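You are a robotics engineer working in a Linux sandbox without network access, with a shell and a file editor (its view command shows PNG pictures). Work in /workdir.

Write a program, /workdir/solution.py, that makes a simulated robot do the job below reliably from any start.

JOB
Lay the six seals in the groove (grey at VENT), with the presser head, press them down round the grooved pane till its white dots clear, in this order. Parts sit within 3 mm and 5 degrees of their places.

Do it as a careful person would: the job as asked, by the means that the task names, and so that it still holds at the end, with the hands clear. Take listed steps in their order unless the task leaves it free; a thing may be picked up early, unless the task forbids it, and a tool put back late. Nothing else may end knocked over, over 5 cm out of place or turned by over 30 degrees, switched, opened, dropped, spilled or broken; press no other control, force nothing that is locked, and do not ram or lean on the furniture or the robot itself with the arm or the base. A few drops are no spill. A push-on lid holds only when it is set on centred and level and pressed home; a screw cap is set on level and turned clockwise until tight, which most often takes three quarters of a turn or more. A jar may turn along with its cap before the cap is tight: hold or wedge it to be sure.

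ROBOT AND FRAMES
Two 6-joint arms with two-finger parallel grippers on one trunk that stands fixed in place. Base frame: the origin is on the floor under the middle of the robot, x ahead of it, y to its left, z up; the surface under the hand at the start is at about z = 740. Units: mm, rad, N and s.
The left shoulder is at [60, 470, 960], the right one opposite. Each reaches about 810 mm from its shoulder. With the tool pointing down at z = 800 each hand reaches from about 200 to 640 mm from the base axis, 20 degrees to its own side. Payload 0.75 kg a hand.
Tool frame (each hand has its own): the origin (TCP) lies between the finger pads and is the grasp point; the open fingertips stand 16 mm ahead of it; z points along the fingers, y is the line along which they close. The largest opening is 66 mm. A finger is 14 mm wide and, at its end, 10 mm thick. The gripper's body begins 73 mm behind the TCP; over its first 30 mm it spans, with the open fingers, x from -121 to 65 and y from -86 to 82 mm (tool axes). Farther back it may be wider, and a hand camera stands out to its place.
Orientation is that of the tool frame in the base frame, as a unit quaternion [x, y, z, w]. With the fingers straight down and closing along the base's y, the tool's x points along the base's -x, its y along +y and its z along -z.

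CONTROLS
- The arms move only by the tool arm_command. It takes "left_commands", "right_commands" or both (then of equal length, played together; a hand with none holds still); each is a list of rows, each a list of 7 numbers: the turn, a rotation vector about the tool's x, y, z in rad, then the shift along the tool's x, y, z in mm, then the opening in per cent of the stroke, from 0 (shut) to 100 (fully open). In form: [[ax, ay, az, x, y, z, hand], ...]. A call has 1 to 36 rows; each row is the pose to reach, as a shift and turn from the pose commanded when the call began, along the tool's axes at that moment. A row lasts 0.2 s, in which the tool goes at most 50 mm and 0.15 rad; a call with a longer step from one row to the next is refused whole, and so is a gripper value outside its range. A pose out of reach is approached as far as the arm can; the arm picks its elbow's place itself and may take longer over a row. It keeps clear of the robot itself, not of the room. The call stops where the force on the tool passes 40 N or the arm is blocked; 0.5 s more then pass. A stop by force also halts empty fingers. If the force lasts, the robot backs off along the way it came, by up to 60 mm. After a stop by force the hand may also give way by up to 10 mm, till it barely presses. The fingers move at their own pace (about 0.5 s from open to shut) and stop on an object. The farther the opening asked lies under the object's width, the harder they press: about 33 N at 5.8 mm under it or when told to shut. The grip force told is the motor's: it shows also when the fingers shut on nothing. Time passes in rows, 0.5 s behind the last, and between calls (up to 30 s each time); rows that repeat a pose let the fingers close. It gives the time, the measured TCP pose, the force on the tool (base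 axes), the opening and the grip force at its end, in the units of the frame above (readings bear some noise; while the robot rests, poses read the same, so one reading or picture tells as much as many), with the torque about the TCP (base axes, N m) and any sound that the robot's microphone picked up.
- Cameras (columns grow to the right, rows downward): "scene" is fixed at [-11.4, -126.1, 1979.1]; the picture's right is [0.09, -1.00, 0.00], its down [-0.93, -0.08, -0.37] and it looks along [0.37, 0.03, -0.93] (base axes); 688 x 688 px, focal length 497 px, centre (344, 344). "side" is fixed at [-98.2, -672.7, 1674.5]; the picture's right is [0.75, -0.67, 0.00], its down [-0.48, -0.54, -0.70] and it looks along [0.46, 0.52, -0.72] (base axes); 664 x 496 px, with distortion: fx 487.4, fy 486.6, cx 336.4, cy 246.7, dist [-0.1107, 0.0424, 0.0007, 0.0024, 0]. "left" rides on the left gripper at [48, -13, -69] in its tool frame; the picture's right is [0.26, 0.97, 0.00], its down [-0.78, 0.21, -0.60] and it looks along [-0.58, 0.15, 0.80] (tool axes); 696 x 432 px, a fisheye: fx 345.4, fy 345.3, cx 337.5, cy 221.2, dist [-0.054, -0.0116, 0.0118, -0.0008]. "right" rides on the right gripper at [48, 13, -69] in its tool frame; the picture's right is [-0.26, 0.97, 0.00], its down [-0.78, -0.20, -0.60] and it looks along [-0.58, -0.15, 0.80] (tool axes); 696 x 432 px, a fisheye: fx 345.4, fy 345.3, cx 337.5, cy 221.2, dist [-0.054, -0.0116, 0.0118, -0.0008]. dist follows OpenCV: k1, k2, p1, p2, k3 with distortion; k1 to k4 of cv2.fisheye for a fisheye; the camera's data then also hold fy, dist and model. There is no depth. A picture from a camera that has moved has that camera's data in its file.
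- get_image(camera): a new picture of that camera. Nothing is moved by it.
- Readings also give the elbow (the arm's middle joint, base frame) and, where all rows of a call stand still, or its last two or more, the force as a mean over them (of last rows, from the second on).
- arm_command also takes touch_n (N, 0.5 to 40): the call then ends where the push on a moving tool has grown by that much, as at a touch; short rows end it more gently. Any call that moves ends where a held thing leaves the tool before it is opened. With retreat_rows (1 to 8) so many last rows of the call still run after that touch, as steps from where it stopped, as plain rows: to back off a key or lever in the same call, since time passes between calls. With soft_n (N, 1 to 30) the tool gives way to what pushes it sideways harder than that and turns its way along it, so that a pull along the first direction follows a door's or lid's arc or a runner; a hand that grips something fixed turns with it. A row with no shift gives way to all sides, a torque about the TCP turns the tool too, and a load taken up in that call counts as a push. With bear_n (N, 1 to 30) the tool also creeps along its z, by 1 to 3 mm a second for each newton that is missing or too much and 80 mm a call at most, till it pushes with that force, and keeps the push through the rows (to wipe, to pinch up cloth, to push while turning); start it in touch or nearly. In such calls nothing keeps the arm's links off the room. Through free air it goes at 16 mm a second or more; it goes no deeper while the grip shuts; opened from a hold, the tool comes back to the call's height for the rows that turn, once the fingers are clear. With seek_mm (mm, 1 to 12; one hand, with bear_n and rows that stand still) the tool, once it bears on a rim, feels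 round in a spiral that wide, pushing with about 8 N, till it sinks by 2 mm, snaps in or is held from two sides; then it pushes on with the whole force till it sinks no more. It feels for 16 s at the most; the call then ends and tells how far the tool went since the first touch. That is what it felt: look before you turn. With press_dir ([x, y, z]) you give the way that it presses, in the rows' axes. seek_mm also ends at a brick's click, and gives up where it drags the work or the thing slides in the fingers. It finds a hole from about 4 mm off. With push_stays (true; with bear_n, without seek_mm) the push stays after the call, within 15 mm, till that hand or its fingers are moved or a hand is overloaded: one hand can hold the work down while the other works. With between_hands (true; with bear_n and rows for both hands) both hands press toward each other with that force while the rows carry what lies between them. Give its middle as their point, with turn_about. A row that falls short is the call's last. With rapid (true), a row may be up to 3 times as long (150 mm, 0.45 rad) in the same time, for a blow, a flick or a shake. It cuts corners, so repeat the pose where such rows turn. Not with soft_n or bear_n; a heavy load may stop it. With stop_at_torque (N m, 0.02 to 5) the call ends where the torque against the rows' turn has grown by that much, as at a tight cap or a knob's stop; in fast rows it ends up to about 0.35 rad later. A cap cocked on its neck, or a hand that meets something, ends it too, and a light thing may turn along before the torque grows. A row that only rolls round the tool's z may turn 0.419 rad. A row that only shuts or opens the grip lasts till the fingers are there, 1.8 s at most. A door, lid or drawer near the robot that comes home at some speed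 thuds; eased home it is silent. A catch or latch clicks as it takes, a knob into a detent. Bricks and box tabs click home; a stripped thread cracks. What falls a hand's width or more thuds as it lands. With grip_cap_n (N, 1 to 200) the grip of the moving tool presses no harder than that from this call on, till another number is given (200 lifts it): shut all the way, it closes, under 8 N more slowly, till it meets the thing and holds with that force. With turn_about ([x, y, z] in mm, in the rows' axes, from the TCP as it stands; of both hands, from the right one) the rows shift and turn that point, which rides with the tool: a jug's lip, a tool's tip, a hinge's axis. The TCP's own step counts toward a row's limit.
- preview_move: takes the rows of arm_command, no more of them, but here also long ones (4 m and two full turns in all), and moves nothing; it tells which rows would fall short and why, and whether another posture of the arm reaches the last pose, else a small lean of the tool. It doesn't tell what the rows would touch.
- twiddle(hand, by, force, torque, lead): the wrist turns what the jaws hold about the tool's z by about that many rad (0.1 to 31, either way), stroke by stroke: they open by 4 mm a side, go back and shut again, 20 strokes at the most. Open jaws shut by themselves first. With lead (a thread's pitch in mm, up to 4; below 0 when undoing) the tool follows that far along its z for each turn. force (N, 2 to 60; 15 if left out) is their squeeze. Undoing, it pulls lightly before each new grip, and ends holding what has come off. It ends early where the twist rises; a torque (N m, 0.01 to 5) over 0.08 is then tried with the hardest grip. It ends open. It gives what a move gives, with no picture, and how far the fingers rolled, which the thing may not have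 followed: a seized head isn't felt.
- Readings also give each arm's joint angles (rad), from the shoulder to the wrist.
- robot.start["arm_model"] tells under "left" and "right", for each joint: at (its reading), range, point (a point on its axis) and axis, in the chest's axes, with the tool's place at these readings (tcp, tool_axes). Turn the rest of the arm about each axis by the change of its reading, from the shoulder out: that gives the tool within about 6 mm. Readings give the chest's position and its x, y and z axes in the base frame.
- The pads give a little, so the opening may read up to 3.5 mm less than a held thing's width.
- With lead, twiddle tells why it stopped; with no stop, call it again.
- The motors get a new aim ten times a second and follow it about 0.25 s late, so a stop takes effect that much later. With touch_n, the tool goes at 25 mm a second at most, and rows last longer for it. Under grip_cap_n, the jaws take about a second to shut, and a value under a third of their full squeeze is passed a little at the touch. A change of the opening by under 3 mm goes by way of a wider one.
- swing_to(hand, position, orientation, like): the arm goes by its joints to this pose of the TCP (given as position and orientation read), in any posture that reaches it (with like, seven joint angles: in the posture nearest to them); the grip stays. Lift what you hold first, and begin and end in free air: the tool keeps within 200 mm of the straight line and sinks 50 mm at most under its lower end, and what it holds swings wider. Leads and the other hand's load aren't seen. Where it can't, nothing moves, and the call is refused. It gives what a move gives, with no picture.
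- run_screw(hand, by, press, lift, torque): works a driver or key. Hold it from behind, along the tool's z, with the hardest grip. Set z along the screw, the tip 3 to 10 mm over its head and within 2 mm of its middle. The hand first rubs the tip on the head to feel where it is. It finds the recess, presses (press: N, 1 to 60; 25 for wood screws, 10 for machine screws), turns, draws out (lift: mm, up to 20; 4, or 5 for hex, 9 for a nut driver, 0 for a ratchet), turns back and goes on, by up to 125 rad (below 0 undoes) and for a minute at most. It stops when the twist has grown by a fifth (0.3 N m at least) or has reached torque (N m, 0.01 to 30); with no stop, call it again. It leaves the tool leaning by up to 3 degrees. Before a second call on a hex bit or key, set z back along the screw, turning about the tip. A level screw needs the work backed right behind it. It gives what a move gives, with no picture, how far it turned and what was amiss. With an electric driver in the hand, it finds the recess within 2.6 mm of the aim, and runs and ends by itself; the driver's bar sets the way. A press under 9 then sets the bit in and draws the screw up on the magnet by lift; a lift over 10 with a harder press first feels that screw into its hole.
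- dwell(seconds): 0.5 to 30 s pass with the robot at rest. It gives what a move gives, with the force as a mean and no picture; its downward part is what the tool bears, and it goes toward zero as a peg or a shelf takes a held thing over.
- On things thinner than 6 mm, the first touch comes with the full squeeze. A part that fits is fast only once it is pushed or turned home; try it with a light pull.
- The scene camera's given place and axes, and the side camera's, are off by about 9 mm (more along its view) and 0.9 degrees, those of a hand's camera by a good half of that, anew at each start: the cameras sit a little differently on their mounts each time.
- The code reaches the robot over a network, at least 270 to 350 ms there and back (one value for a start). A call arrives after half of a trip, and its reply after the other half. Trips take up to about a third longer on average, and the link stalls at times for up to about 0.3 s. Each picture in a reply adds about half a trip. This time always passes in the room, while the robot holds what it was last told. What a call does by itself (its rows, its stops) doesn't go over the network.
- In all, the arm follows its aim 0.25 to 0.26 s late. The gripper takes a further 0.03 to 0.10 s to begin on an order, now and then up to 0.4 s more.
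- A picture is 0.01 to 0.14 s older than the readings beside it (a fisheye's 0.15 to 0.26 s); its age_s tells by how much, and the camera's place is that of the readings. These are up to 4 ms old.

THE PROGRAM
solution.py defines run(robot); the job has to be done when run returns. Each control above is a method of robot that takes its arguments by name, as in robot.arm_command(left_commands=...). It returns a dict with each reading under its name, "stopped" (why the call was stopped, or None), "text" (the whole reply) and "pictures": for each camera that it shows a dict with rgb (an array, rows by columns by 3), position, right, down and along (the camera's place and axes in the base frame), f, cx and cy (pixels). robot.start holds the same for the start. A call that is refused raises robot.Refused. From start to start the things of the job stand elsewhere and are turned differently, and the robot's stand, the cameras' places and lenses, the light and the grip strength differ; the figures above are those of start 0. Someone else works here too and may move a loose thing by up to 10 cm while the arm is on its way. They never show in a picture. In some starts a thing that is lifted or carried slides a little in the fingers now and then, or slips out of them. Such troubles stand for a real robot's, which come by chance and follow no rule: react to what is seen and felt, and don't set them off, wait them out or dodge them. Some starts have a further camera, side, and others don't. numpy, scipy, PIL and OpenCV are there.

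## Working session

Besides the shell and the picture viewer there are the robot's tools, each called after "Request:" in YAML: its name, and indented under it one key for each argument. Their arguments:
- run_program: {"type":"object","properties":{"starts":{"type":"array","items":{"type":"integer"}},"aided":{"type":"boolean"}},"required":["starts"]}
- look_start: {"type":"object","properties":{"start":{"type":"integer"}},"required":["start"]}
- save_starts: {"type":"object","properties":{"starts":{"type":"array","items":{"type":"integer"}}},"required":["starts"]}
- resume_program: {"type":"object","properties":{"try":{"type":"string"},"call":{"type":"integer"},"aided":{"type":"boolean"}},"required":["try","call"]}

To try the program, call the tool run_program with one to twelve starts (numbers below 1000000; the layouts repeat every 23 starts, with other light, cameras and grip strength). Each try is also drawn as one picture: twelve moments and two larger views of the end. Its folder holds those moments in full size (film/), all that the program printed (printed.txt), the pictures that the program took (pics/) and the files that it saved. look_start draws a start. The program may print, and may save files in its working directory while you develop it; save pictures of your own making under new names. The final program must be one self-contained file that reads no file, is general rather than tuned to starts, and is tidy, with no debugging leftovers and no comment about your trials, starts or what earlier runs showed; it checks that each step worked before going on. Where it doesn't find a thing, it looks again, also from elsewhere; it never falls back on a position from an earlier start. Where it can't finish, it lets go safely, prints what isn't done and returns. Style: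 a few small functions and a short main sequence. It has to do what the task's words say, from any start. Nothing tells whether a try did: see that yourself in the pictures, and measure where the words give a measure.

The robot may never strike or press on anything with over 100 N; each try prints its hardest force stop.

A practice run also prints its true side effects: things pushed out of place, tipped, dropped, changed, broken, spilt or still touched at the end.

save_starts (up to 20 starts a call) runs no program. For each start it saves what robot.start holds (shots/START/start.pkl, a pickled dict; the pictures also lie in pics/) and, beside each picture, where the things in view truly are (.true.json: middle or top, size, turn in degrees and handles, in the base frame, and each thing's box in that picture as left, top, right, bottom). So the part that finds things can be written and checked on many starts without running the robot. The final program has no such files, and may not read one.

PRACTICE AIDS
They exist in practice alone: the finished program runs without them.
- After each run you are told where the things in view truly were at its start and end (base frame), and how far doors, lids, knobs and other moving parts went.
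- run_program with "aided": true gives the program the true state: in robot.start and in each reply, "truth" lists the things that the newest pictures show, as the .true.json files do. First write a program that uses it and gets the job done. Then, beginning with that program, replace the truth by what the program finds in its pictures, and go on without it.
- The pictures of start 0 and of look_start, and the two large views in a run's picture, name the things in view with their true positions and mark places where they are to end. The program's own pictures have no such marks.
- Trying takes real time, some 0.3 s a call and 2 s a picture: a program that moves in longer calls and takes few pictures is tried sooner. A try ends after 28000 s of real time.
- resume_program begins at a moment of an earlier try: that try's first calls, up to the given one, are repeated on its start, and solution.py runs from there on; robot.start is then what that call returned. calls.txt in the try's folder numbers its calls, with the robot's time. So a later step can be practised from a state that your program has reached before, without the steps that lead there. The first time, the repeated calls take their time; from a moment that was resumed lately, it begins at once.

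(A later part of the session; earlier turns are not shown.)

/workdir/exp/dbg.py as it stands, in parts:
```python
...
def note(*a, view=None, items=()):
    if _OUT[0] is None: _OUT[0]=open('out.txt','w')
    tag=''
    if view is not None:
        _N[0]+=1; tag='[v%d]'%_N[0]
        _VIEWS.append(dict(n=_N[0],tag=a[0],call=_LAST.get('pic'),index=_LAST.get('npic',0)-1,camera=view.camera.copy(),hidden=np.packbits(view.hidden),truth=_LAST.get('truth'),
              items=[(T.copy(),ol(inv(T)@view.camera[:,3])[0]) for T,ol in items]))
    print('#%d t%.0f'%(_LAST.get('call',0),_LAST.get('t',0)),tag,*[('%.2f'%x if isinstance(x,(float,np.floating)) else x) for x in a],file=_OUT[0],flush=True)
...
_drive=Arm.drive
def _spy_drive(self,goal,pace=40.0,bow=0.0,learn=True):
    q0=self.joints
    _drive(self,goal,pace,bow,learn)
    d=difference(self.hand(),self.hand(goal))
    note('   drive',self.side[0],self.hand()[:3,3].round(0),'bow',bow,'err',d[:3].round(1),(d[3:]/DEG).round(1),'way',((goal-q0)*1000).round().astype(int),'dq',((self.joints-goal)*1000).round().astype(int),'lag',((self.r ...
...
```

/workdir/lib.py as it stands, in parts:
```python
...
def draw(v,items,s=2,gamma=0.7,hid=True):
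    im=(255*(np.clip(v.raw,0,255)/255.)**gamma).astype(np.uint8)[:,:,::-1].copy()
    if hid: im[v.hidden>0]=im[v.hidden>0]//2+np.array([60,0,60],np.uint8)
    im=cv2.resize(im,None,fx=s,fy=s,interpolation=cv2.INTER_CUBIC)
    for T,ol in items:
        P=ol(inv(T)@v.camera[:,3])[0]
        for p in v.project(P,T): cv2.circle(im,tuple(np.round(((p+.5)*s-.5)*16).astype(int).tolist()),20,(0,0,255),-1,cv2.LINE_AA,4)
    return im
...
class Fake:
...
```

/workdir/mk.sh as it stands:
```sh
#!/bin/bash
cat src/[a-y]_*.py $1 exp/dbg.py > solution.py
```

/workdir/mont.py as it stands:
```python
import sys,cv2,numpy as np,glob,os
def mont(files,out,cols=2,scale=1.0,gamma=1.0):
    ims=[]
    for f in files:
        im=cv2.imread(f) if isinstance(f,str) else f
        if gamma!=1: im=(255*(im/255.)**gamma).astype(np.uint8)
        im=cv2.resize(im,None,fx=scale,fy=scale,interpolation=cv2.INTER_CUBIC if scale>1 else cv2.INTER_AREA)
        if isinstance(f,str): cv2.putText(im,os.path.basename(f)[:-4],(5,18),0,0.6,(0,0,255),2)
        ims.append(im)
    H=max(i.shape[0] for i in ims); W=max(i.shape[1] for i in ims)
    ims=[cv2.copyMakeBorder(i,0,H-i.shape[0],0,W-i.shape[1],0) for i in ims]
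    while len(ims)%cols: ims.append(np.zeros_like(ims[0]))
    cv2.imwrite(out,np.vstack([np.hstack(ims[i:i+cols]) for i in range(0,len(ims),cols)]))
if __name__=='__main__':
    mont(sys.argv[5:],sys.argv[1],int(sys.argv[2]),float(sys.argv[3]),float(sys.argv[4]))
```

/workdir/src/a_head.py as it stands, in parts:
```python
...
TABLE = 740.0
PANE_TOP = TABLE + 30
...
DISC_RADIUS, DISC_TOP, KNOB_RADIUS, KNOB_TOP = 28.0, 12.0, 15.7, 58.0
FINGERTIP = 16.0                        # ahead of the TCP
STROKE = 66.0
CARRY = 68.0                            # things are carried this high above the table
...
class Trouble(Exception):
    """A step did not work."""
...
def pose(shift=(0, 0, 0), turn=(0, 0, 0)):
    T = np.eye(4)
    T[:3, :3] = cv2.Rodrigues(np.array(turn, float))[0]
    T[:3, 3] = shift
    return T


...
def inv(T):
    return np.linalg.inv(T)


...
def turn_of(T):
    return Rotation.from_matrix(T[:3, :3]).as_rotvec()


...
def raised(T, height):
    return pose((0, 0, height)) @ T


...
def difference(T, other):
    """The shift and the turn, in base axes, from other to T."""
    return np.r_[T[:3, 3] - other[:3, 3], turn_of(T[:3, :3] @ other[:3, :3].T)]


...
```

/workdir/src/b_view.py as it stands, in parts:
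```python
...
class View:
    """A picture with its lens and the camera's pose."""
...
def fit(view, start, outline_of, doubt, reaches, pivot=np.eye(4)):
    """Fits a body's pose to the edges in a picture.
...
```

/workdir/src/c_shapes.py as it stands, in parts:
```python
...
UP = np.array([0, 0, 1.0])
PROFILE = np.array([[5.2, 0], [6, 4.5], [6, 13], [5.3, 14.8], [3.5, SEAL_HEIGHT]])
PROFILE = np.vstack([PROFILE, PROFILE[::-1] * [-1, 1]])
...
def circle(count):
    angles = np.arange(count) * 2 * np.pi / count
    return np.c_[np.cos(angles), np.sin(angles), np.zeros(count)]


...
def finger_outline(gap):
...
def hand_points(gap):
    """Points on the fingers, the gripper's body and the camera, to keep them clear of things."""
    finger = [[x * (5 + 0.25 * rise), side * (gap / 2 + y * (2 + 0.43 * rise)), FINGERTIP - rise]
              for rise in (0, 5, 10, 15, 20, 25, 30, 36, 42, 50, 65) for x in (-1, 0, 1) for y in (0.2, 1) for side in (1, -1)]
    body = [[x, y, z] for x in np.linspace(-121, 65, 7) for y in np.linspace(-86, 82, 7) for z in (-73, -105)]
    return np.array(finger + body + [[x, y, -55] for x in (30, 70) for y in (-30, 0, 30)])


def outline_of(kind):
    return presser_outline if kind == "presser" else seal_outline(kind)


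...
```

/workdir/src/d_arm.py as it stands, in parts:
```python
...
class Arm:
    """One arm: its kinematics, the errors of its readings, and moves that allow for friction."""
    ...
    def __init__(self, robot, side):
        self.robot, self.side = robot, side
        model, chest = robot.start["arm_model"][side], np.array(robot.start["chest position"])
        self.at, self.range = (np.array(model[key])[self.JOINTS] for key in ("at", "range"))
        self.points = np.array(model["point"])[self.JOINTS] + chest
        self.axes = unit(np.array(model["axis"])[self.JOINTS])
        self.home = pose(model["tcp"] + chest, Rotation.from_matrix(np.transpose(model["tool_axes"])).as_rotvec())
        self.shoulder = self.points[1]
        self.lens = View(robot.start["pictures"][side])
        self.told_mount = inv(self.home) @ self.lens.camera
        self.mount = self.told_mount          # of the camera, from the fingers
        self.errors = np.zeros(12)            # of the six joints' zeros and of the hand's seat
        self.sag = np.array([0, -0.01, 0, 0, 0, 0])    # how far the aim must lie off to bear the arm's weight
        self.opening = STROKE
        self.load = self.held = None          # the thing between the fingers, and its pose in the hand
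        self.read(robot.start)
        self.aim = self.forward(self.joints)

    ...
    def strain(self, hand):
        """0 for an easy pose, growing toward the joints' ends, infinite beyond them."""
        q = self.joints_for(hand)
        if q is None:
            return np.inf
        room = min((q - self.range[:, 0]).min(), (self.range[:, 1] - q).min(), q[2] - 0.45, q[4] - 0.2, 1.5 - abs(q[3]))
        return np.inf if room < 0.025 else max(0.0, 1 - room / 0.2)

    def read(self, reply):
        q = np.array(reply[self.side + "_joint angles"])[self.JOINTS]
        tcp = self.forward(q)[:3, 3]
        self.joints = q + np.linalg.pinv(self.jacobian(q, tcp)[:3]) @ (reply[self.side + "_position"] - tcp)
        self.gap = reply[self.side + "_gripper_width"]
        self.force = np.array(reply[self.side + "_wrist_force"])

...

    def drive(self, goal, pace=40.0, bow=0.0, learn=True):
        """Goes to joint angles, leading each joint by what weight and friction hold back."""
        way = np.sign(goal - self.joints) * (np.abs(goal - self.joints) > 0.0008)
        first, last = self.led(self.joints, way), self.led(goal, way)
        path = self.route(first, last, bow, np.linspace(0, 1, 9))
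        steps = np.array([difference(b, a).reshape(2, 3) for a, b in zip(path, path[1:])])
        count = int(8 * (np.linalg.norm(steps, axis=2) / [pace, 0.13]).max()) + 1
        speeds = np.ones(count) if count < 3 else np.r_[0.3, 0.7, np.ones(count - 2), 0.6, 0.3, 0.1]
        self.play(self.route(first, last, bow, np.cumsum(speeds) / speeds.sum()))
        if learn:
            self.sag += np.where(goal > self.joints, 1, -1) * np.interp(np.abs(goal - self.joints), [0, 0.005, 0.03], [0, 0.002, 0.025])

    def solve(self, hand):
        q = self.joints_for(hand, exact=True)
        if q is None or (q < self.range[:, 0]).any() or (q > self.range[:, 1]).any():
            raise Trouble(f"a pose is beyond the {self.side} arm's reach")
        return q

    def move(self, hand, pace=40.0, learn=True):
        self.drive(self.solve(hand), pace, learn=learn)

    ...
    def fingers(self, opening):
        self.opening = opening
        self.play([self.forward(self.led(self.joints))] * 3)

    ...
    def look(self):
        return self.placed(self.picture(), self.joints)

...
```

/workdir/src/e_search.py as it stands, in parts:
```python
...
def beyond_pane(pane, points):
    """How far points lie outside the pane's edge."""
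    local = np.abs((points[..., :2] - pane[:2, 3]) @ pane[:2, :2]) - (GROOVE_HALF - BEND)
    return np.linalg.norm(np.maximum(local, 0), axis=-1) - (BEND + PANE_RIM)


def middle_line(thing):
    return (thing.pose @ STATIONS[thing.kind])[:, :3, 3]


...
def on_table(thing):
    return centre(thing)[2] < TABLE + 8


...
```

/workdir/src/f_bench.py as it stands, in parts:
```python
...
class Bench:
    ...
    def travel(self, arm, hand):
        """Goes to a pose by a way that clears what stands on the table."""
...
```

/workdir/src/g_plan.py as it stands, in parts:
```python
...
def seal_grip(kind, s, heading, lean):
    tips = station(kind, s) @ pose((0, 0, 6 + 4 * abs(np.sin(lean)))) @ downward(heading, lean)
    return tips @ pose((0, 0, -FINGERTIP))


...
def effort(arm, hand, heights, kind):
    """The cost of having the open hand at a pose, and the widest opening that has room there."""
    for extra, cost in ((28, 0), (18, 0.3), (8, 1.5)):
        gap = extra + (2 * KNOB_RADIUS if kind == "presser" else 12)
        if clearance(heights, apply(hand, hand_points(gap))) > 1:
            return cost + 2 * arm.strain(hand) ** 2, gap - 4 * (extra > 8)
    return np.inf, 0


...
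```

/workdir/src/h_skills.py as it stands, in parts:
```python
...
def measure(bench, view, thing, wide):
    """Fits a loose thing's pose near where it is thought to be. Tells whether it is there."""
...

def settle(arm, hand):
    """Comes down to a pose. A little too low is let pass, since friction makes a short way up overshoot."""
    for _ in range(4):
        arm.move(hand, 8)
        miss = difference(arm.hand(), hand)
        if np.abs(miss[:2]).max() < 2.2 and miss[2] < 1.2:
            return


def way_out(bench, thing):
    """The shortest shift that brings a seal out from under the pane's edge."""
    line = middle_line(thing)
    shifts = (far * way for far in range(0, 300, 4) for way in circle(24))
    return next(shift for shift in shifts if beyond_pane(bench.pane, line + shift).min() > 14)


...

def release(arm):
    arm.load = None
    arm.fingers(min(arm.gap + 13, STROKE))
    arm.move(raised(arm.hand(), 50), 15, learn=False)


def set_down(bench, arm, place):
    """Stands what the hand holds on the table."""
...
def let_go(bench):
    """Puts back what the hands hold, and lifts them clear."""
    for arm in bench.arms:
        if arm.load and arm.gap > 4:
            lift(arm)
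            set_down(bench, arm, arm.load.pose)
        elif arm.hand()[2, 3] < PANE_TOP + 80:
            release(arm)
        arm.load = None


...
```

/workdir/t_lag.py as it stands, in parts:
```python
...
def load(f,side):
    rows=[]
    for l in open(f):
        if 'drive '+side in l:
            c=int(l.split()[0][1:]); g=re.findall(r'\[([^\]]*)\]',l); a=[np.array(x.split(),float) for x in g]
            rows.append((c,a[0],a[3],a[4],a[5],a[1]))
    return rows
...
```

```bash
cd /workdir && cat t_plan.py; python3 - <<'E'
def sub(f,a,b):
    s=open(f).read(); assert s.count(a)==1,(f,a,s.count(a)); open(f,'w').write(s.replace(a,b))
sub('src/c_shapes.py','''    finger = [[x * (5 + 0.25 * rise), side * (gap / 2 + y * (2 + 0.43 * rise)), FINGERTIP - rise]
              for rise in (0, 5, 10, 15, 20, 25, 30, 36, 42, 50, 65) for x in (-1, 0, 1) for y in (0.2, 1) for side in (1, -1)]''',
'''    finger = [[x * (7 + 0.25 * rise), side * (gap / 2 + y * (10 + 0.27 * rise)), FINGERTIP - rise]
              for rise in (0, 5, 10, 15, 20, 25, 30, 36, 42, 50, 65) for x in (-1, 0, 1) for y in (0, 1) for side in (1, -1)]''')
sub('src/g_plan.py','pose((0, 0, 6 + 4 * abs(np.sin(lean))))','pose((0, 0, 5.6 + 5.5 * abs(np.sin(lean))))')
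sub('src/g_plan.py','''            return cost + 2 * arm.strain(hand) ** 2, gap - 4 * (extra > 8)''',
'''            strain = max(arm.strain(hand), arm.strain(raised(hand, CARRY)))
            failures = sum(np.abs(hand - other)[:3].dot([60, 60, 60, 1]).max() < 22 for other in arm.failed)
            return cost + 2 * strain ** 2 + 4 * failures, gap - 4 * (extra > 8)''')
sub('src/d_arm.py','''        self.read(robot.start)
''','''        self.failed = []                      # poses at which a grip did not work
        self.read(robot.start)
''')
sub('src/d_arm.py','''    def drive(self, goal, pace=40.0, bow=0.0, learn=True):''','''    def drive(self, goal, pace=40.0, bow=0.0, learn=True, **options):''')
sub('src/d_arm.py','''np.cumsum(speeds) / speeds.sum()))''','''np.cumsum(speeds) / speeds.sum()), **options)''')
sub('src/d_arm.py','''    def move(self, hand, pace=40.0, learn=True):
        self.drive(self.solve(hand), pace, learn=learn)''','''    def move(self, hand, pace=40.0, **options):
        self.drive(self.solve(hand), pace, **options)''')
f='src/h_skills.py'
s=open(f).read()
a=s.index('def way_out'); b=s.index('def release')
s=s[:a]+'''def way_out(bench, arm, thing, hand):
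    """The shortest shift, in the arm's reach, that brings a seal out from under the pane's edge."""
    def room(shift):
        return beyond_pane(bench.pane, middle_line(thing) + shift).min()

    if thing.kind == "presser" or not on_table(thing) or room(0) > 14:
        return np.zeros(3)
    for far, way in itertools.product(range(4, 200, 4), circle(24)):
        if room(far * way) > 14 and room(4 * way) > room(0) - 0.5:
            if max(arm.strain(pose(far * way + up * UP) @ hand) for up in (0, CARRY)) < np.inf:
                return far * way
    raise Trouble(f"the {thing.kind} can't be drawn out from under the pane")


def lift(arm):
    arm.move(raised(arm.hand(), TABLE + CARRY - (arm.hand() @ arm.held)[2, 3]), 20)


def grip(arm, thing, hand, gap):
    """Shuts the fingers on a thing. Gives its pose in the hand."""
    arm.opening = gap
    settle(arm, raised(hand, 26))
    settle(arm, hand, touch_n=22)
    arm.fingers(0)
    note("gripped", arm.gap, difference(arm.hand(), hand)[:3])
    if not -4.5 < arm.gap - width_of(thing.kind) < 3:
        raise Trouble(f"the fingers missed the {thing.kind}")
    miss = inv(arm.hand()) @ hand
    return pose((miss[0, 3], 0, miss[2, 3]), (0, turn_of(miss)[1], 0)) @ inv(hand) @ thing.pose


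def take(bench, plan, thing):
    """Measures a thing once more from close by, grips it and lifts it."""
    arm = plan.arm
    arm.opening = STROKE
    bench.travel(arm, raised(thing.pose @ plan.grip, 45 if thing.kind == "presser" else 32))
    if not measure(bench, arm.look(), thing, False):
        raise Trouble(f"the {thing.kind} is not where it was")
    hand = thing.pose @ plan.grip
    arm.failed.append(hand)
    shift = way_out(bench, arm, thing, hand)
    arm.held = grip(arm, thing, hand, plan.gap)
    if shift.any():
        arm.move(pose(shift + 1.5 * UP) @ arm.hand(), 10)
        thing.pose = pose(shift) @ thing.pose
    if thing.kind == "presser" and bench.home is None:
        bench.home = thing.pose
    arm.load = thing
    lift(arm)
    arm.failed.pop()


'''+s[b:]
s=s.replace('''def settle(arm, hand):''','''def settle(arm, hand, **options):''').replace('''        arm.move(hand, 8)
        miss''','''        arm.move(hand, 8, **options)
        miss''')
s=s.replace('''        if arm.load and arm.gap > 4:
            lift(arm)
            set_down(bench, arm, arm.load.pose)
        elif arm.hand()[2, 3] < PANE_TOP + 80:
            release(arm)
        arm.load = None
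''','''        if arm.load and arm.gap > 4:
            with suppress(Trouble):
                lift(arm)
                set_down(bench, arm, arm.load.pose)
        if arm.load or arm.hand()[2, 3] < PANE_TOP + 30:
            release(arm)
''')
open(f,'w').write(s)
sub('src/c_shapes.py','''def outline_of(kind):''','''def width_of(kind):
    return 2 * (KNOB_RADIUS if kind == "presser" else PROFILE[:, 0].max())


def outline_of(kind):''')
sub('src/g_plan.py','''extra + (2 * KNOB_RADIUS if kind == "presser" else 12)''','extra + width_of(kind)')
sub('exp/dbg.py','def _spy_drive(self,goal,pace=40.0,bow=0.0,learn=True):','def _spy_drive(self,goal,pace=40.0,bow=0.0,learn=True,**o):')
sub('exp/dbg.py','_drive(self,goal,pace,bow,learn)','_drive(self,goal,pace,bow,learn,**o)')
E
```

```text
from lib import *
def bench_from_truth(k):
    b=Bench.__new__(Bench); r=Fake(k); b.robot=r; b.arms=[Arm(r,s) for s in ('left','right')]; b.things=[]; b.laid={}
    for t in truth(k):
        kind=t['name'].split()[0]
        if kind=='grooved': b.pane=flat(*t['centre'][:2],PANE_TOP,0)
        elif kind=='presser': b.things.append(Thing(kind,flat(*t['centre'][:2],TABLE,0)))
        elif kind!='seal': b.things.append(Thing(kind,flat(*t['centre'][:2],TABLE,t['yaw']*DEG)@pose((0,SG*16.5*(kind=='corner'),0))@flat(0,0,0,np.pi*(SG>0))))
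    local=GRID-b.pane[:2,3]
    hoses=(local[...,0]>110)&(local[...,0]<215)&(abs(local[...,1])<70)
    cov=(local[...,0]>240)&(abs(local[...,1])<225)
    b.ground=TABLE+np.minimum(3*CELL*cv2.distanceTransform(cov.astype(np.uint8),cv2.DIST_L2,5),280)+20*hoses
    b.ground[beyond_pane(b.pane,GRID)<1.5]=PANE_TOP
    b.allowed=(local[...,0]>-180)&(local[...,1]>-590)&~cov&~hoses
    return b
SG=1
def desc(p,thing):
    tips=p.grip@pose((0,0,16))
    return '%s c%.1f x%d lean%d gap%d'%(p.arm.side[0],p.cost,tips[0,3],np.arcsin(-p.grip[2,0])/DEG*-1,p.gap)
if __name__=='__main__':
  for k in map(int,sys.argv[1:]):
    b=bench_from_truth(k); t0=time.time(); out=[]
    for i,(kind,slot) in enumerate(SLOTS):
        for rep in range(3):
            tg=slot_targets(b,i)
            P=[(choose(b,t,b.arms[0],tg,True),t) for t in b.things if t.kind==kind]
            P=[e for e in P if e[0]]
            if not P: out.append('%d NONE(%d)'%(i,len([t for t in b.things if t.kind==kind]))); break
            p,t=min(P,key=lambda e:e[0].cost); t.pose=p.target
            if any(p.target is x for x in tg):
                out.append('%d:%s'%(i,desc(p,t))); b.things.remove(t); b.laid[i]=t; break
            out.append('stage(%d,%d) %s'%(*p.target[:2,3],desc(p,t)))
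    print(k,'%.0fs'%(time.time()-t0),' | '.join(out),flush=True)
```

```bash
cd /workdir && python3 - <<'E'
def sub(f,a,b):
    s=open(f).read(); assert s.count(a)==1,(f,a,s.count(a)); open(f,'w').write(s.replace(a,b))
sub('src/g_plan.py','np.abs(hand - other)[:3].dot([60, 60, 60, 1]).max() < 22 for','np.abs(difference(hand, other) * np.repeat([1, 60], 3)).max() < 10 for')
sub('t_plan.py',"print(k,'%.0fs'%(time.time()-t0),' | '.join(out),flush=True)","print(k,'%.0fs'%(time.time()-t0),' | '.join(o for o in out if not (' c0.' in o)),flush=True)")
E
export OMP_NUM_THREADS=1 OPENBLAS_NUM_THREADS=1; (python3 t_plan.py $(seq 0 11) > /tmp/p1.txt 2>&1 & python3 t_plan.py $(seq 12 22) > /tmp/p2.txt 2>&1; wait); cat /tmp/p1.txt /tmp/p2.txt
```

```text
0 11s 2:l c2.3 x19 lean0 gap20 | stage(312,3) l c3.4 x-3 lean-24 gap36 | stage(312,3) r c3.1 x0 lean0 gap36
1 7s 3:l c1.9 x-19 lean-12 gap36 | stage(312,3) r c3.1 x0 lean0 gap36
2 5s 3:l c3.0 x27 lean-12 gap36
3 30s 1:l c2.9 x-27 lean-12 gap36 | stage(312,3) r c3.0 x0 lean0 gap36 | stage(333,-18) l c4.1 x-19 lean-24 gap36 | stage(312,3) r c3.0 x0 lean0 gap36
4 6s 3:l c1.5 x19 lean11 gap36 | stage(270,3) r c3.0 x0 lean0 gap36
5 62s 1:l c2.3 x-27 lean-12 gap36 | stage(333,3) r c3.4 x3 lean-24 gap36 | stage(312,3) r c3.1 x0 lean0 gap36
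6 29s stage(312,3) l c3.6 x-7 lean-35 gap36 | stage(459,465) l c7.2 x-53 lean-24 gap26 | stage(312,3) r c3.1 x0 lean0 gap36
7 31s 1:l c2.4 x-27 lean-12 gap36 | stage(312,3) r c3.0 x0 lean0 gap36 | stage(459,402) l c5.3 x37 lean-35 gap26 | stage(312,3) r c3.1 x0 lean0 gap36
8 15s stage(333,3) r c3.5 x3 lean-35 gap36 | stage(312,3) r c3.0 x0 lean0 gap36
9 5s 
10 31s 1:l c2.3 x-27 lean-12 gap36 | stage(333,-18) l c4.0 x19 lean-24 gap36 | stage(312,3) r c3.1 x0 lean0 gap36
11 4s 
12 23s 1:l c2.4 x-27 lean-12 gap36 | stage(333,3) l c3.6 x-11 lean-24 gap36 | stage(312,3) r c3.0 x0 lean0 gap36
13 6s stage(228,3) r c3.1 x0 lean0 gap36
14 7s 3:l c1.7 x19 lean11 gap26 | stage(312,3) r c3.1 x0 lean0 gap36
15 5s 2:l c1.1 x-19 lean0 gap26 | 3:l c1.5 x-15 lean0 gap26
16 11s 2:l c1.9 x27 lean-12 gap36 | stage(312,3) r c3.5 x0 lean-35 gap36
17 35s 1:l c2.4 x-27 lean-12 gap36 | stage(333,3) r c4.7 x23 lean-35 gap36 | stage(312,3) r c3.0 x0 lean0 gap36
18 7s stage(228,3) r c3.1 x0 lean0 gap36
19 35s stage(312,3) l c4.0 x11 lean-35 gap36 | stage(270,3) r c3.0 x0 lean0 gap36
20 7s 
21 7s 
22 36s 1:l c2.4 x-27 lean-12 gap36 | 2:l c1.1 x7 lean-12 gap36 | stage(312,3) r c3.3 x0 lean-24 gap36 | stage(312,3) r c3.0 x0 lean0 gap36
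```

```bash
cd /workdir && ./mk.sh exp/none.py && cat > rep.sh <<'E'
#!/bin/bash
for r in "$@"; do echo "== $r grips $(grep -c gripped $r/out.txt) offs $(grep -c 'OFF 1.10' $r/out.txt) rubs $(grep -c 'OFF 2.20' $r/out.txt) seatedmax $(grep SEATED $r/out.txt | awk '{print $6}' | sort -n | tail -3 | tr '\n' ' ') gripz $(grep gripped $r/out.txt | tr -d '[]' | awk '{print $NF}' | sort -n | sed -n '1p;$p' | tr '\n' ' ')"; grep -E "TROUBLE|SOUND|Error" $r/out.txt | cut -c1-130; done
E
chmod +x rep.sh; ./rep.sh runs/019_start{28,30,31,32}
```

```text
== runs/019_start28 grips 12 offs 6 rubs 4 seatedmax 0.39 0.43 0.45  gripz -2.71 0.87 
#66 t164  TROUBLE the corner is not where it was
== runs/019_start30 grips 10 offs 6 rubs 2 seatedmax 0.53 0.65 0.74  gripz -7.09 4.82 
== runs/019_start31 grips 11 offs 6 rubs 2 seatedmax 0.47 0.49 0.56  gripz -2.73 2.81 
== runs/019_start32 grips 9 offs 7 rubs 4 seatedmax 0.36 0.46 0.59  gripz -2.08 1.97 
```

Request:
run_program:
  starts: [29,33,34,35,36,37,38,39]
  aided: true

```text
start 29: the program ran to its end; ended at 993 s after 415 calls; force stops 0; side effects: none; picture: runs/021_start29/film.png
truly, at the start (base frame, mm): corner seal middle [532.0, -30.0, 748.0], turned 150.0 degrees; corner seal middle [606.0, 520.0, 748.0], turned 71.0 degrees; corner seal middle [457.0, 425.0, 748.0], turned 174.0 degrees; corner seal middle [372.0, 34.0, 748.0], turned -158.0 degrees; straight seal middle [430.0, -92.0, 748.0], turned -169.0 degrees; vent seal middle [418.0, 599.0, 748.0], turned -38.0 degrees; presser head middle [627.0, -113.0, 769.0], turned 141.0 degrees; grooved pane middle [449.0, 260.0, 766.0], turned -90.0 degrees
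truly, at the end (base frame, mm): corner seal middle [391.0, 373.0, 774.0], turned 45.0 degrees; corner seal middle [507.0, 147.0, 774.0], turned -135.0 degrees; corner seal middle [391.0, 147.0, 774.0], turned 136.0 degrees; corner seal middle [507.0, 373.0, 774.0], turned -45.0 degrees; straight seal middle [538.0, 261.0, 774.0], turned -90.0 degrees; vent seal middle [358.0, 260.0, 774.0], turned 90.0 degrees; presser head middle [628.0, -111.0, 769.0], turned 139.0 degrees; grooved pane middle [449.0, 260.0, 766.0], turned -90.0 degrees
Trouble in seal_pane: stopped in row 1 (left hand): the force on the tool changed by as much as was asked; the commanded pose now lies on the row's line, as far along as the tool got

start 33: the program ran to its end; ended at 1044 s after 455 calls; force stops 1, the hardest at 40 N; side effects: none; picture: runs/021_start33/film.png
truly, at the start (base frame, mm): corner seal middle [555.0, 6.0, 748.0], turned -70.0 degrees; corner seal middle [607.0, 440.0, 748.0], turned 113.0 degrees; corner seal middle [415.0, 381.0, 748.0], turned -13.0 degrees; corner seal middle [411.0, -40.0, 748.0], turned 168.0 degrees; straight seal middle [364.0, -124.0, 748.0], turned -8.0 degrees; vent seal middle [359.0, 541.0, 748.0], turned 30.0 degrees; presser head middle [655.0, -111.0, 769.0], turned 142.0 degrees; grooved pane middle [449.0, 189.0, 766.0], turned -90.0 degrees
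truly, at the end (base frame, mm): corner seal middle [390.0, 77.0, 774.0], turned 134.0 degrees; corner seal middle [507.0, 303.0, 774.0], turned -45.0 degrees; corner seal middle [391.0, 303.0, 774.0], turned 44.0 degrees; corner seal middle [507.0, 76.0, 774.0], turned -134.0 degrees; straight seal middle [539.0, 190.0, 774.0], turned -90.0 degrees; vent seal middle [359.0, 189.0, 774.0], turned -90.0 degrees; presser head middle [655.0, -110.0, 769.0], turned 142.0 degrees; grooved pane middle [449.0, 189.0, 766.0], turned -90.0 degrees
Trouble in seal_pane: stopped in row 2 (left hand): the force on the tool passed its limit at 40 N (the readings are from after the stop); the commanded pose is now the measured one

start 34: the program ran to its end; ended at 234 s after 85 calls; force stops 0; side effects: none; picture: runs/021_start34/film.png
truly, at the start (base frame, mm): corner seal middle [427.0, 47.0, 748.0], turned -124.0 degrees; corner seal middle [516.0, 595.0, 748.0], turned 138.0 degrees; corner seal middle [327.0, 550.0, 748.0], turned 0.0 degrees; corner seal middle [342.0, 115.0, 748.0], turned -166.0 degrees; straight seal middle [303.0, -103.0, 748.0], turned 95.0 degrees; vent seal middle [420.0, 588.0, 748.0], turned 141.0 degrees; presser head middle [552.0, -87.0, 769.0], turned -143.0 degrees; grooved pane middle [378.0, 331.0, 766.0], turned -90.0 degrees; seal leaflet middle [722.0, 314.0, 873.0], turned -93.0 degrees
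truly, at the end (base frame, mm): corner seal middle [427.0, 47.0, 748.0], turned -124.0 degrees; corner seal middle [516.0, 595.0, 748.0], turned 138.0 degrees; corner seal middle [327.0, 550.0, 748.0], turned 0.0 degrees; corner seal middle [342.0, 115.0, 748.0], turned -166.0 degrees; straight seal middle [303.0, -103.0, 748.0], turned 95.0 degrees; vent seal middle [420.0, 588.0, 748.0], turned 141.0 degrees; presser head middle [552.0, -87.0, 769.0], turned -143.0 degrees; grooved pane middle [378.0, 331.0, 766.0], turned -90.0 degrees
Trouble in prepare: the right hand's camera can't make out the fingers
Trouble in prepare: the right hand's camera can't make out the fingers
Trouble in prepare: the right hand's camera can't make out the fingers
Not done: of six seals, 0 are laid and 0 are pressed down.

start 35: the program ran to its end; ended at 1121 s after 458 calls; force stops 0; side effects: none; picture: runs/021_start35/film.png
truly, at the start (base frame, mm): corner seal middle [512.0, -13.0, 748.0], turned 163.0 degrees; corner seal middle [566.0, 477.0, 748.0], turned 52.0 degrees; corner seal middle [368.0, 376.0, 748.0], turned 163.0 degrees; corner seal middle [330.0, 45.0, 748.0], turned -80.0 degrees; straight seal middle [386.0, -146.0, 748.0], turned 10.0 degrees; vent seal middle [337.0, 503.0, 748.0], turned -149.0 degrees; presser head middle [586.0, -131.0, 769.0], turned -56.0 degrees; grooved pane middle [449.0, 189.0, 766.0], turned -90.0 degrees
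truly, at the end (base frame, mm): corner seal middle [391.0, 76.0, 774.0], turned 135.0 degrees; corner seal middle [507.0, 302.0, 774.0], turned -45.0 degrees; corner seal middle [391.0, 302.0, 774.0], turned 45.0 degrees; corner seal middle [507.0, 76.0, 774.0], turned -135.0 degrees; straight seal middle [538.0, 190.0, 774.0], turned 90.0 degrees; vent seal middle [359.0, 189.0, 774.0], turned 90.0 degrees; presser head middle [593.0, -126.0, 769.0], turned -44.0 degrees; grooved pane middle [449.0, 189.0, 766.0], turned -90.0 degrees
Trouble in seal_pane: stopped in row 1 (right hand): the held thing left the tool; the commanded pose is now the measured one
Trouble in seal_pane: stopped in row 7 (left hand): the held thing left the tool; the commanded pose is now the measured one

start 36: the program ran to its end; ended at 1224 s after 501 calls; force stops 0; side effects: none; picture: runs/021_start36/film.png
truly, at the start (base frame, mm): corner seal middle [418.0, 16.0, 748.0], turned 129.0 degrees; corner seal middle [452.0, 600.0, 748.0], turned 143.0 degrees; corner seal middle [395.0, 515.0, 748.0], turned -14.0 degrees; corner seal middle [252.0, 106.0, 748.0], turned -76.0 degrees; straight seal middle [309.0, -144.0, 748.0], turned -160.0 degrees; vent seal middle [265.0, 660.0, 748.0], turned -63.0 degrees; presser head middle [584.0, -47.0, 769.0], turned -169.0 degrees; grooved pane middle [378.0, 260.0, 766.0], turned -90.0 degrees; seal leaflet middle [727.0, 260.0, 873.0], turned -90.0 degrees
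truly, at the end (base frame, mm): corner seal middle [320.0, 374.0, 774.0], turned 44.0 degrees; corner seal middle [436.0, 147.0, 774.0], turned -135.0 degrees; corner seal middle [436.0, 373.0, 774.0], turned -45.0 degrees; corner seal middle [320.0, 146.0, 774.0], turned 136.0 degrees; straight seal middle [468.0, 260.0, 774.0], turned -90.0 degrees; vent seal middle [288.0, 260.0, 774.0], turned 90.0 degrees; presser head middle [250.0, -3.0, 769.0], turned -168.0 degrees; grooved pane middle [378.0, 260.0, 766.0], turned -90.0 degrees
Trouble in seal_pane: the vent is not where it was
Trouble in seal_pane: the vent is not where it was
Trouble in seal_pane: the vent is not where it was
Trouble in return_presser: the fingers missed the presser
Trouble in return_presser: the fingers missed the presser
Trouble in return_presser: the fingers missed the presser
Trouble in return_presser: the presser is not where it was
Not done: the presser head is not back in its place.

start 37: the program ran to its end; ended at 861 s after 387 calls; force stops 0; side effects: none; picture: runs/021_start37/film.png
truly, at the start (base frame, mm): corner seal middle [526.0, 65.0, 748.0], turned -21.0 degrees; corner seal middle [499.0, 647.0, 748.0], turned 158.0 degrees; corner seal middle [444.0, 507.0, 748.0], turned -26.0 degrees; corner seal middle [354.0, 121.0, 748.0], turned 55.0 degrees; straight seal middle [368.0, -118.0, 748.0], turned 45.0 degrees; vent seal middle [367.0, 634.0, 748.0], turned 116.0 degrees; presser head middle [473.0, -44.0, 769.0], turned 119.0 degrees; grooved pane middle [449.0, 331.0, 766.0], turned -90.0 degrees
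truly, at the end (base frame, mm): corner seal middle [391.0, 444.0, 774.0], turned 45.0 degrees; corner seal middle [507.0, 218.0, 774.0], turned -135.0 degrees; corner seal middle [391.0, 218.0, 774.0], turned 135.0 degrees; corner seal middle [507.0, 443.0, 774.0], turned -45.0 degrees; straight seal middle [539.0, 331.0, 774.0], turned 90.0 degrees; vent seal middle [359.0, 331.0, 774.0], turned -90.0 degrees; presser head middle [474.0, -44.0, 769.0], turned 115.0 degrees; grooved pane middle [449.0, 331.0, 766.0], turned -90.0 degrees
Trouble in return_presser: stopped in row 8 (right hand): the held thing left the tool; the commanded pose is now the measured one

start 38: the program ran to its end; ended at 961 s after 419 calls; force stops 0; side effects: none; picture: runs/021_start38/film.png
truly, at the start (base frame, mm): corner seal middle [472.0, 92.0, 748.0], turned 96.0 degrees; corner seal middle [472.0, 574.0, 748.0], turned 82.0 degrees; corner seal middle [253.0, 483.0, 748.0], turned -162.0 degrees; corner seal middle [289.0, 4.0, 748.0], turned -179.0 degrees; straight seal middle [331.0, -46.0, 748.0], turned -9.0 degrees; vent seal middle [243.0, 678.0, 748.0], turned -171.0 degrees; presser head middle [603.0, -82.0, 769.0], turned -17.0 degrees; grooved pane middle [343.0, 295.0, 766.0], turned -90.0 degrees; seal leaflet middle [691.0, 295.0, 873.0], turned -90.0 degrees
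truly, at the end (base frame, mm): corner seal middle [401.0, 183.0, 774.0], turned -135.0 degrees; corner seal middle [401.0, 409.0, 774.0], turned -45.0 degrees; corner seal middle [285.0, 182.0, 774.0], turned 135.0 degrees; corner seal middle [284.0, 408.0, 774.0], turned 45.0 degrees; straight seal middle [432.0, 295.0, 774.0], turned -90.0 degrees; vent seal middle [252.0, 296.0, 774.0], turned 90.0 degrees; presser head middle [245.0, -1.0, 769.0], turned -18.0 degrees; grooved pane middle [343.0, 295.0, 766.0], turned -90.0 degrees
Trouble in return_presser: the fingers missed the presser
Trouble in return_presser: the fingers missed the presser
Trouble in return_presser: the presser is not where it was
Trouble in return_presser: the presser is not where it was
Not done: the presser head is not back in its place.

start 39: the program ran to its end; ended at 1179 s after 503 calls; force stops 0; side effects: none; picture: runs/021_start39/film.png
truly, at the start (base frame, mm): corner seal middle [541.0, -10.0, 748.0], turned -171.0 degrees; corner seal middle [444.0, 419.0, 748.0], turned -173.0 degrees; corner seal middle [324.0, 481.0, 748.0], turned 53.0 degrees; corner seal middle [282.0, 80.0, 748.0], turned 98.0 degrees; straight seal middle [337.0, -56.0, 748.0], turned -10.0 degrees; vent seal middle [296.0, 654.0, 748.0], turned -142.0 degrees; presser head middle [570.0, -165.0, 769.0], turned 81.0 degrees; grooved pane middle [413.0, 225.0, 766.0], turned -90.0 degrees; seal leaflet middle [762.0, 225.0, 873.0], turned -90.0 degrees
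truly, at the end (base frame, mm): corner seal middle [471.0, 338.0, 774.0], turned -45.0 degrees; corner seal middle [355.0, 338.0, 774.0], turned 46.0 degrees; corner seal middle [471.0, 111.0, 774.0], turned -136.0 degrees; corner seal middle [355.0, 111.0, 774.0], turned 135.0 degrees; straight seal middle [504.0, 224.0, 774.0], turned -90.0 degrees; vent seal middle [324.0, 224.0, 774.0], turned 90.0 degrees; presser head middle [571.0, -164.0, 769.0], turned 84.0 degrees; grooved pane middle [413.0, 225.0, 766.0], turned -90.0 degrees
Trouble in seal_pane: the corner is not as it was in the fingers
Trouble in seal_pane: some dots did not clear
```

```bash
cd /workdir; ./rep.sh runs/021_* | grep ==; grep -E "fingers" runs/021_start34/out.txt | head -10 | cut -c1-100; awk '/=== RETURN/{c++} c==1' runs/021_start38/out.txt | cut -c1-230 | head -18;  grep -E "solve" runs/021_start38/out.txt | tail -1;  grep -E "solve" runs/021_start36/out.txt | tail -1; grep -B7 -m1 "STOP" runs/021_start33/out.txt | cut -c1-230
```

```text
== runs/021_start29 grips 12 offs 6 rubs 2 seatedmax 0.38 0.61 0.72  gripz -2.3 2.14 
== runs/021_start33 grips 13 offs 9 rubs 6 seatedmax 0.39 0.61 0.64  gripz -2.42 1.89 
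== runs/021_start34 grips 0 offs 0 rubs 0 seatedmax  gripz 
== runs/021_start35 grips 13 offs 6 rubs 5 seatedmax 0.62 1.79 1.83  gripz -2.75 4.33 
== runs/021_start36 grips 12 offs 6 rubs 3 seatedmax 0.44 0.56 0.64  gripz -1.18 292.29 
== runs/021_start37 grips 11 offs 6 rubs 0 seatedmax 0.51 0.81 5.45  gripz -0.88 2.64 
== runs/021_start38 grips 10 offs 6 rubs 1 seatedmax 0.78 7.41 7.55  gripz -1.79 130.65 
== runs/021_start39 grips 16 offs 7 rubs 3 seatedmax 0.96 0.98 1.06  gripz -2.77 2.35 
#18 t55  fingers 0.94 [ 6.36 -2.44 -5.85  0.    0.    0.  ]
#18 t55  fingers 0.98 [ 6.36 -2.46 -5.95  0.    0.    0.  ]
#18 t55  fingers 0.94 [ 6.37 -2.47 -5.83 -0.    0.    0.  ]
#18 t55  fingers 0.92 [ 6.34 -2.46 -5.74 -0.    0.    0.  ]
#18 t55  fingers 0.95 [ 6.36 -2.49 -5.89 -0.    0.    0.  ]
#31 t91  fingers 0.39 [  8.04  -0.47 -22.59  -0.     0.     0.01]
#31 t91  fingers 0.39 [12.29 -0.87 -6.3  -0.   -0.01  0.  ]
#31 t91  fingers 0.42 [10.84 -0.61 -7.6  -0.    0.    0.02]
#31 t91  fingers 0.39 [12.26 -0.85 -7.02 -0.   -0.01  0.  ]
#31 t91  fingers 0.39 [12.25 -0.85 -6.22 -0.   -0.01  0.  ]
#324 t731  === RETURN
#326 t741     drive l [ 94. 757. 984.] bow 0 err [ 1.2 -1.  -6.5] [-1.2  0.1 -0.3] way [-1910  -577   134  -192   -56  2766] dq [ 5 16  6  0 -2  0] lag [  6 -27  13  -9 -24   2] F [3 9 2] w 66.10
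#327 t741  survey [('presser', [234.0, 3.0, 740.0])] {}
#329 t751     drive r [167. -40. 873.] bow 0 err [ 2.1 -3.  23.9] [-1.8 -2.2  1.8] way [2289  558    6 -640 -750 1431] dq [  9 -46 -19   7  80 -71] lag [  -6   99   57  -44 -136   95] F [1 2 4] w 66.10
#330 t751  spot [('presser', array([249.,   3., 740.]))]
#330 t751 [v118] measure presser 0.38 34 [-11.12  -5.02  -0.65   0.    -0.    -0.  ] [237.88  -2.02 739.35] TRUE [237.0, -4.0, 769.0] yaw -9.0 tilt 0 z [740.0, 798.0]
#331 t754     drive r [203. -21. 885.] bow 0 err [ 2.5 -4.4  8.8] [-2.1 -1.7  1. ] way [ -89   57 -111   78  -16 -108] dq [  5 -13 -11 -13  52 -32] lag [ -13   90   53  -22 -133   75] F [-2 -8  0] w 66.10
#332 t754  spot [('presser', array([234.,  -3., 740.]))]
#332 t754 [v119] measure presser 0.85 69 [ 4.08  0.73 -0.68  0.   -0.01  0.  ] [238.08  -2.27 739.32] TRUE [237.0, -4.0, 769.0] yaw -9.0 tilt 0 z [740.0, 798.0]
#332 t754  PLAN presser right 0.77 [-6. -4. 34.] lean 27.00 55.40 [603. -82. 738.]
#333 t756     drive r [230. -13. 826.] bow 0 err [-1.3 -7.3  8.5] [-0.7  0.6  0.1] way [ -68  169  -18  -75 -185   86] dq [ -5 -33  19  36  18 -42] lag [  -5  119   30  -67 -124  116] F [-1  1  4] w 66.10
#334 t756 [v120] measure presser 0.80 66 [-0.07 -0.24  0.67  0.   -0.01  0.  ] [238.01  -2.51 739.99] TRUE [237.0, -4.0, 769.0] yaw -9.0 tilt 0 z [740.0, 798.0]
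#335 t758     drive r [231. -12. 809.] bow 0.00 err [ 0.  -5.4  9.6] [-0.9  0.7  0.4] way [  7  72  -9 -90 -56 105] dq [ -7 -31  10  50  21 -65] lag [   5  142   25 -106 -140  164] F [ 0 -2  5] w 55.00
#336 t760     drive r [230. -11. 805.] bow 0.00 err [-1.  -4.9  5.7] [-0.8  0.8  0.7] way [  7  31 -10 -50 -21  65] dq [ -6 -23  12  43   9 -58] lag [   7  159   16 -124 -145  182] F [ 0 -3  2] w 55.00
#337 t761     drive r [230. -11. 805.] bow 0.00 err [-1.2 -5.   5.4] [-0.8  0.8  0.7] way [  6  23 -12 -43  -9  58] dq [ -6 -23  13  43   9 -58] lag [  10  178    7 -149 -151  207] F [ 0 -2  3] w 55.00
#338 t762     drive r [230. -11. 805.] bow 0.00 err [-1.3 -5.2  5.2] [-0.9  0.8  0.7] way [  6  23 -13 -43  -9  58] dq [ -5 -23  12  43  11 -58] lag [  12  196   -2 -174 -158  232] F [ 0 -2  3] w 55.00
#339 t763     drive r [230. -12. 804.] bow 0.00 err [-1.4 -5.5 30.8] [-1.   0.8  0.7] way [   5   82  -11 -105  -57  132] dq [  -5  -82   12  105   57 -132] lag [  15  273  -10 -261 -212  331] F [ 0 -1  3] w 55.00
#340 t766     drive r [229.  -8. 807.] bow 0.00 err [-1.8 -1.4 33.5] [-1.   0.8  1.8] way [   5   82  -12 -105  -57  132] dq [  -5  -82   -1  121   59 -167] lag [  17  298   -5 -302 -238  391] F [1 3 2] w 55.00
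#29 t86  solve [1.3  0.75 0.64 0.68 0.56 0.8  0.73 0.82 0.8 ] [343.16 296.57] [ 0.21  0.09  0.1  -1.22 -0.25  1.85] [-0.52  0.02  0.28  1.    0.32 -0.52]
#32 t92  solve [0.75 0.39 0.74 0.67 0.53 0.91 0.76 0.61 0.57 1.3 ] [384.53 261.73] [-1.53 -0.12  0.07  2.72 -1.37  0.07] [-1.27 -0.08 -0.15  3.61 -1.42 -1.86]
#207 t499     drive l [533. 174. 792.] bow 0.00 err [-1.4  0.7 -2.1] [0.1 0.3 0.4] way [-1  1 -6 -1  2  2] dq [ 0  1  6  1 -2  7] lag [  0   4 -11  -3   5   1] F [-11   7   2] w 10.60
#208 t501     drive l [534. 174. 797.] bow 0.00 err [-0.1  0.3  2.6] [ 0.  -0.2 -0.3] way [ 0 -1 -6 -1  2 -7] dq [ 1 -8  6 -3 -2 -3] lag [  0 -36 -14   0   6   0] F [ 9 -7 -6] w 10.60
#209 t502     drive l [534. 175. 795.] bow 0.00 err [-0.2  0.9  1. ] [-0.  -0.1 -0.2] way [ 1  8 -6  0  1  5] dq [-1 -6  8  0 -3 -5] lag [  1  15 -18   1   8  10] F [-9  5  2] w 10.60
#210 t503     drive l [533. 175. 793.] bow 0.00 err [-0.8  1.2 -0.8] [ 0.1  0.1 -0.2] way [ 1  5 -7  0  3  5] dq [-1 -3  8  0 -3 -4] lag [  4  15 -23   0   9  12] F [-12   8   1] w 10.60
#211 t504     drive l [536. 173. 788.] bow 0.00 err [ 2.  -0.7  3.3] [-0.2 -0.4  0.3] way [  1  18  -7   0 -11   4] dq [-1 -3 -6  0  1  5] lag [  4  16 -14   0  -1   4] F [-8  5  6] w 10.60
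#211 t504  OFF 1.10 [[-0.7, -2.3, 2.5], [-0.7, -2.0, 2.2], [-0.7, -1.7, 1.9]] [-8.  5.  6.]
#212 t509  OFF 2.20 [[-1.3, -1.2, -1.2], [-1.3, -1.0, -0.9], [-1.3, -0.8, -0.7]] [ 6. -4. 13.]
#213 t510  STOP stopped in row 2 (left hand): the force on the tool passed its limit at 40 N (the readings are from after the stop); the commanded pose is now the measured one
```

```bash
cd /workdir && export OMP_NUM_THREADS=1 OPENBLAS_NUM_THREADS=1; cat > t_fing.py <<'E'
from lib import *
def starts():
    for f in sorted(glob.glob('shots/*/start.pkl')): yield f.split('/')[1],pickle.load(open(f,'rb'))
def pic(f):
    p=json.load(open(f+'.json')); p['rgb']=cv2.imread(f+'.png')[:,:,::-1].copy(); return p
if __name__=='__main__':
    fs=sorted(glob.glob('runs/021_start34/pics/*right.json'))
    print(fs[:4])
    a=Arm(Fake(0),'right'); ims=[]
    for f in fs[1:3]:
        p=pic(f[:-5]); v=View(p); v.raw=p['rgb']; v.camera=a.told_mount
        T,s,c=fit(v,np.eye(4),finger_outline(66),[4]*3+[0.01]*3,(14,10,7,5,3,1.5,1)); print(s,c,difference(T,np.eye(4)))
        ims.append(draw(v,[(T,finger_outline(66)),(np.eye(4),lambda e:[finger_outline(66)(e)[0][::3]])],1.3))
    mont(ims,'v/a.png',2)
E
python3 t_fing.py; grep -E "vent|TROUBLE" runs/021_start36/out.txt | cut -c1-200 | head -20;  grep -E "held|TROUBLE|DOT|SEATED|gripped" runs/021_start39/out.txt | cut -c1-170 | grep -B4 -A1 TROUBLE | head -20
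```

```text
['runs/021_start34/pics/000_right.json', 'runs/021_start34/pics/029_right.json', 'runs/021_start34/pics/031_right.json', 'runs/021_start34/pics/034_right.json']
0.3939393939393939 26 [ 10.36  -0.29 -14.31  -0.    -0.     0.01]
0.3939393939393939 26 [12.52 -0.4  -7.19  0.   -0.01  0.  ]
#34 t92  survey [('corner', [267.0, 106.0, 740.0]), ('corner', [399.0, 528.0, 740.0]), ('corner', [424.0, 14.0, 740.0]), ('corner', [449.0, 607.0, 740.0]), ('straight', [321.0, -150.0, 740.0]), ('vent
#191 t427  spot [('vent', array([264., 666., 740.]))]
#191 t427 [v56] measure vent 0.95 80 [ 3.28 -3.9   0.58 -0.    0.    0.02] [267.28 662.1  740.58] TRUE [265.0, 660.0, 748.0] yaw -63.0 tilt 0 z [740.0, 755.0]
#191 t427  PLAN vent left 0.13 [-8.  0. 22.] lean 0.00 36.00 [295. 261. 766.]
#193 t429 [v57] measure vent 0.42 35 [-0.06 -0.09  0.7   0.   -0.    0.01] [267.22 662.01 741.28] TRUE [265.0, 660.0, 748.0] yaw -63.0 tilt 0 z [740.0, 755.0]
#193 t429  TROUBLE the vent is not where it was
#197 t436  survey [('vent', [261.0, 663.0, 740.0]), ('corner', [785.0, -264.0, 740.0]), ('presser', [600.0, -51.0, 740.0])] {}
#199 t443  spot [('vent', array([264., 666., 740.]))]
#199 t443 [v58] measure vent 0.98 82 [ 3.22 -3.71  0.72  0.    0.    0.02] [267.22 662.29 740.72] TRUE [265.0, 660.0, 748.0] yaw -63.0 tilt 0 z [740.0, 755.0]
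#199 t443  PLAN vent left 0.13 [-8.  0. 22.] lean 0.00 36.00 [295. 261. 766.]
#201 t446 [v59] measure vent 0.19 16 [ 0.77 -0.25  0.   -0.   -0.    0.02] [267.98 662.04 740.73] TRUE [265.0, 660.0, 748.0] yaw -63.0 tilt 0 z [740.0, 755.0]
#201 t446  TROUBLE the vent is not where it was
#205 t453  survey [('vent', [261.0, 663.0, 740.0]), ('corner', [760.0, -262.0, 740.0]), ('presser', [600.0, -51.0, 740.0])] {}
#207 t460  spot [('vent', array([264., 666., 740.]))]
#207 t460 [v60] measure vent 0.99 83 [ 3.08 -3.75  0.65 -0.   -0.    0.02] [267.08 662.25 740.65] TRUE [265.0, 660.0, 748.0] yaw -63.0 tilt 0 z [740.0, 755.0]
#207 t460  PLAN vent left 0.13 [-8.  0. 22.] lean 0.00 36.00 [295. 261. 766.]
#209 t463 [v61] measure vent 0.49 41 [ 0.53 -0.26  1.87  0.    0.    0.01] [267.6  661.99 742.51] TRUE [265.0, 660.0, 748.0] yaw -63.0 tilt 0 z [740.0, 755.0]
#209 t463  TROUBLE the vent is not where it was
#213 t470  survey [('vent', [261.0, 663.0, 740.0]), ('corner', [760.0, -262.0, 740.0]), ('presser', [600.0, -51.0, 740.0])] {}
#215 t477  spot [('vent', array([264., 666., 740.]))]
#70 t194 [v25] held 0.98 52 [-1.14 -0.54  0.58  0.02  0.67  1.47]
#81 t214 [v28] SEATED 1 0.15 [0.2 0.3 0.1 0.1 0.1 0.2 0.2 0.1 0.  0.3 0.  0.  0.2 0.2 0.3 0.6] TRUE [471.0, 111.0, 774.0] yaw -136.0 tilt 0 z [766.0, 781.0]
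#88 t235  gripped 12.00 [-0.93 -0.55 -2.3 ]
#93 t244 [v31] held 0.34 22 [ 1.24 -0.77 -0.05 -0.11 -1.29  4.91]
#93 t244  TROUBLE the corner is not as it was in the fingers
#97 t253 [v32] held 0.42 28 [-1.53 -0.26  0.95 -0.09  1.19  4.93]
--
#393 t929 [v118] held 0.80 39 [-2.19  0.07 -0.05 -0.2  -0.11  0.  ]
#399 t942 [v119] DOT 0 182.65 123.34
#401 t945 [v120] DOT 0 198.15 131.11
#403 t949 [v121] DOT 0 154.66 119.26
#403 t949  TROUBLE some dots did not clear
#417 t988  gripped 11.60 [0.18 2.3  1.05]
```

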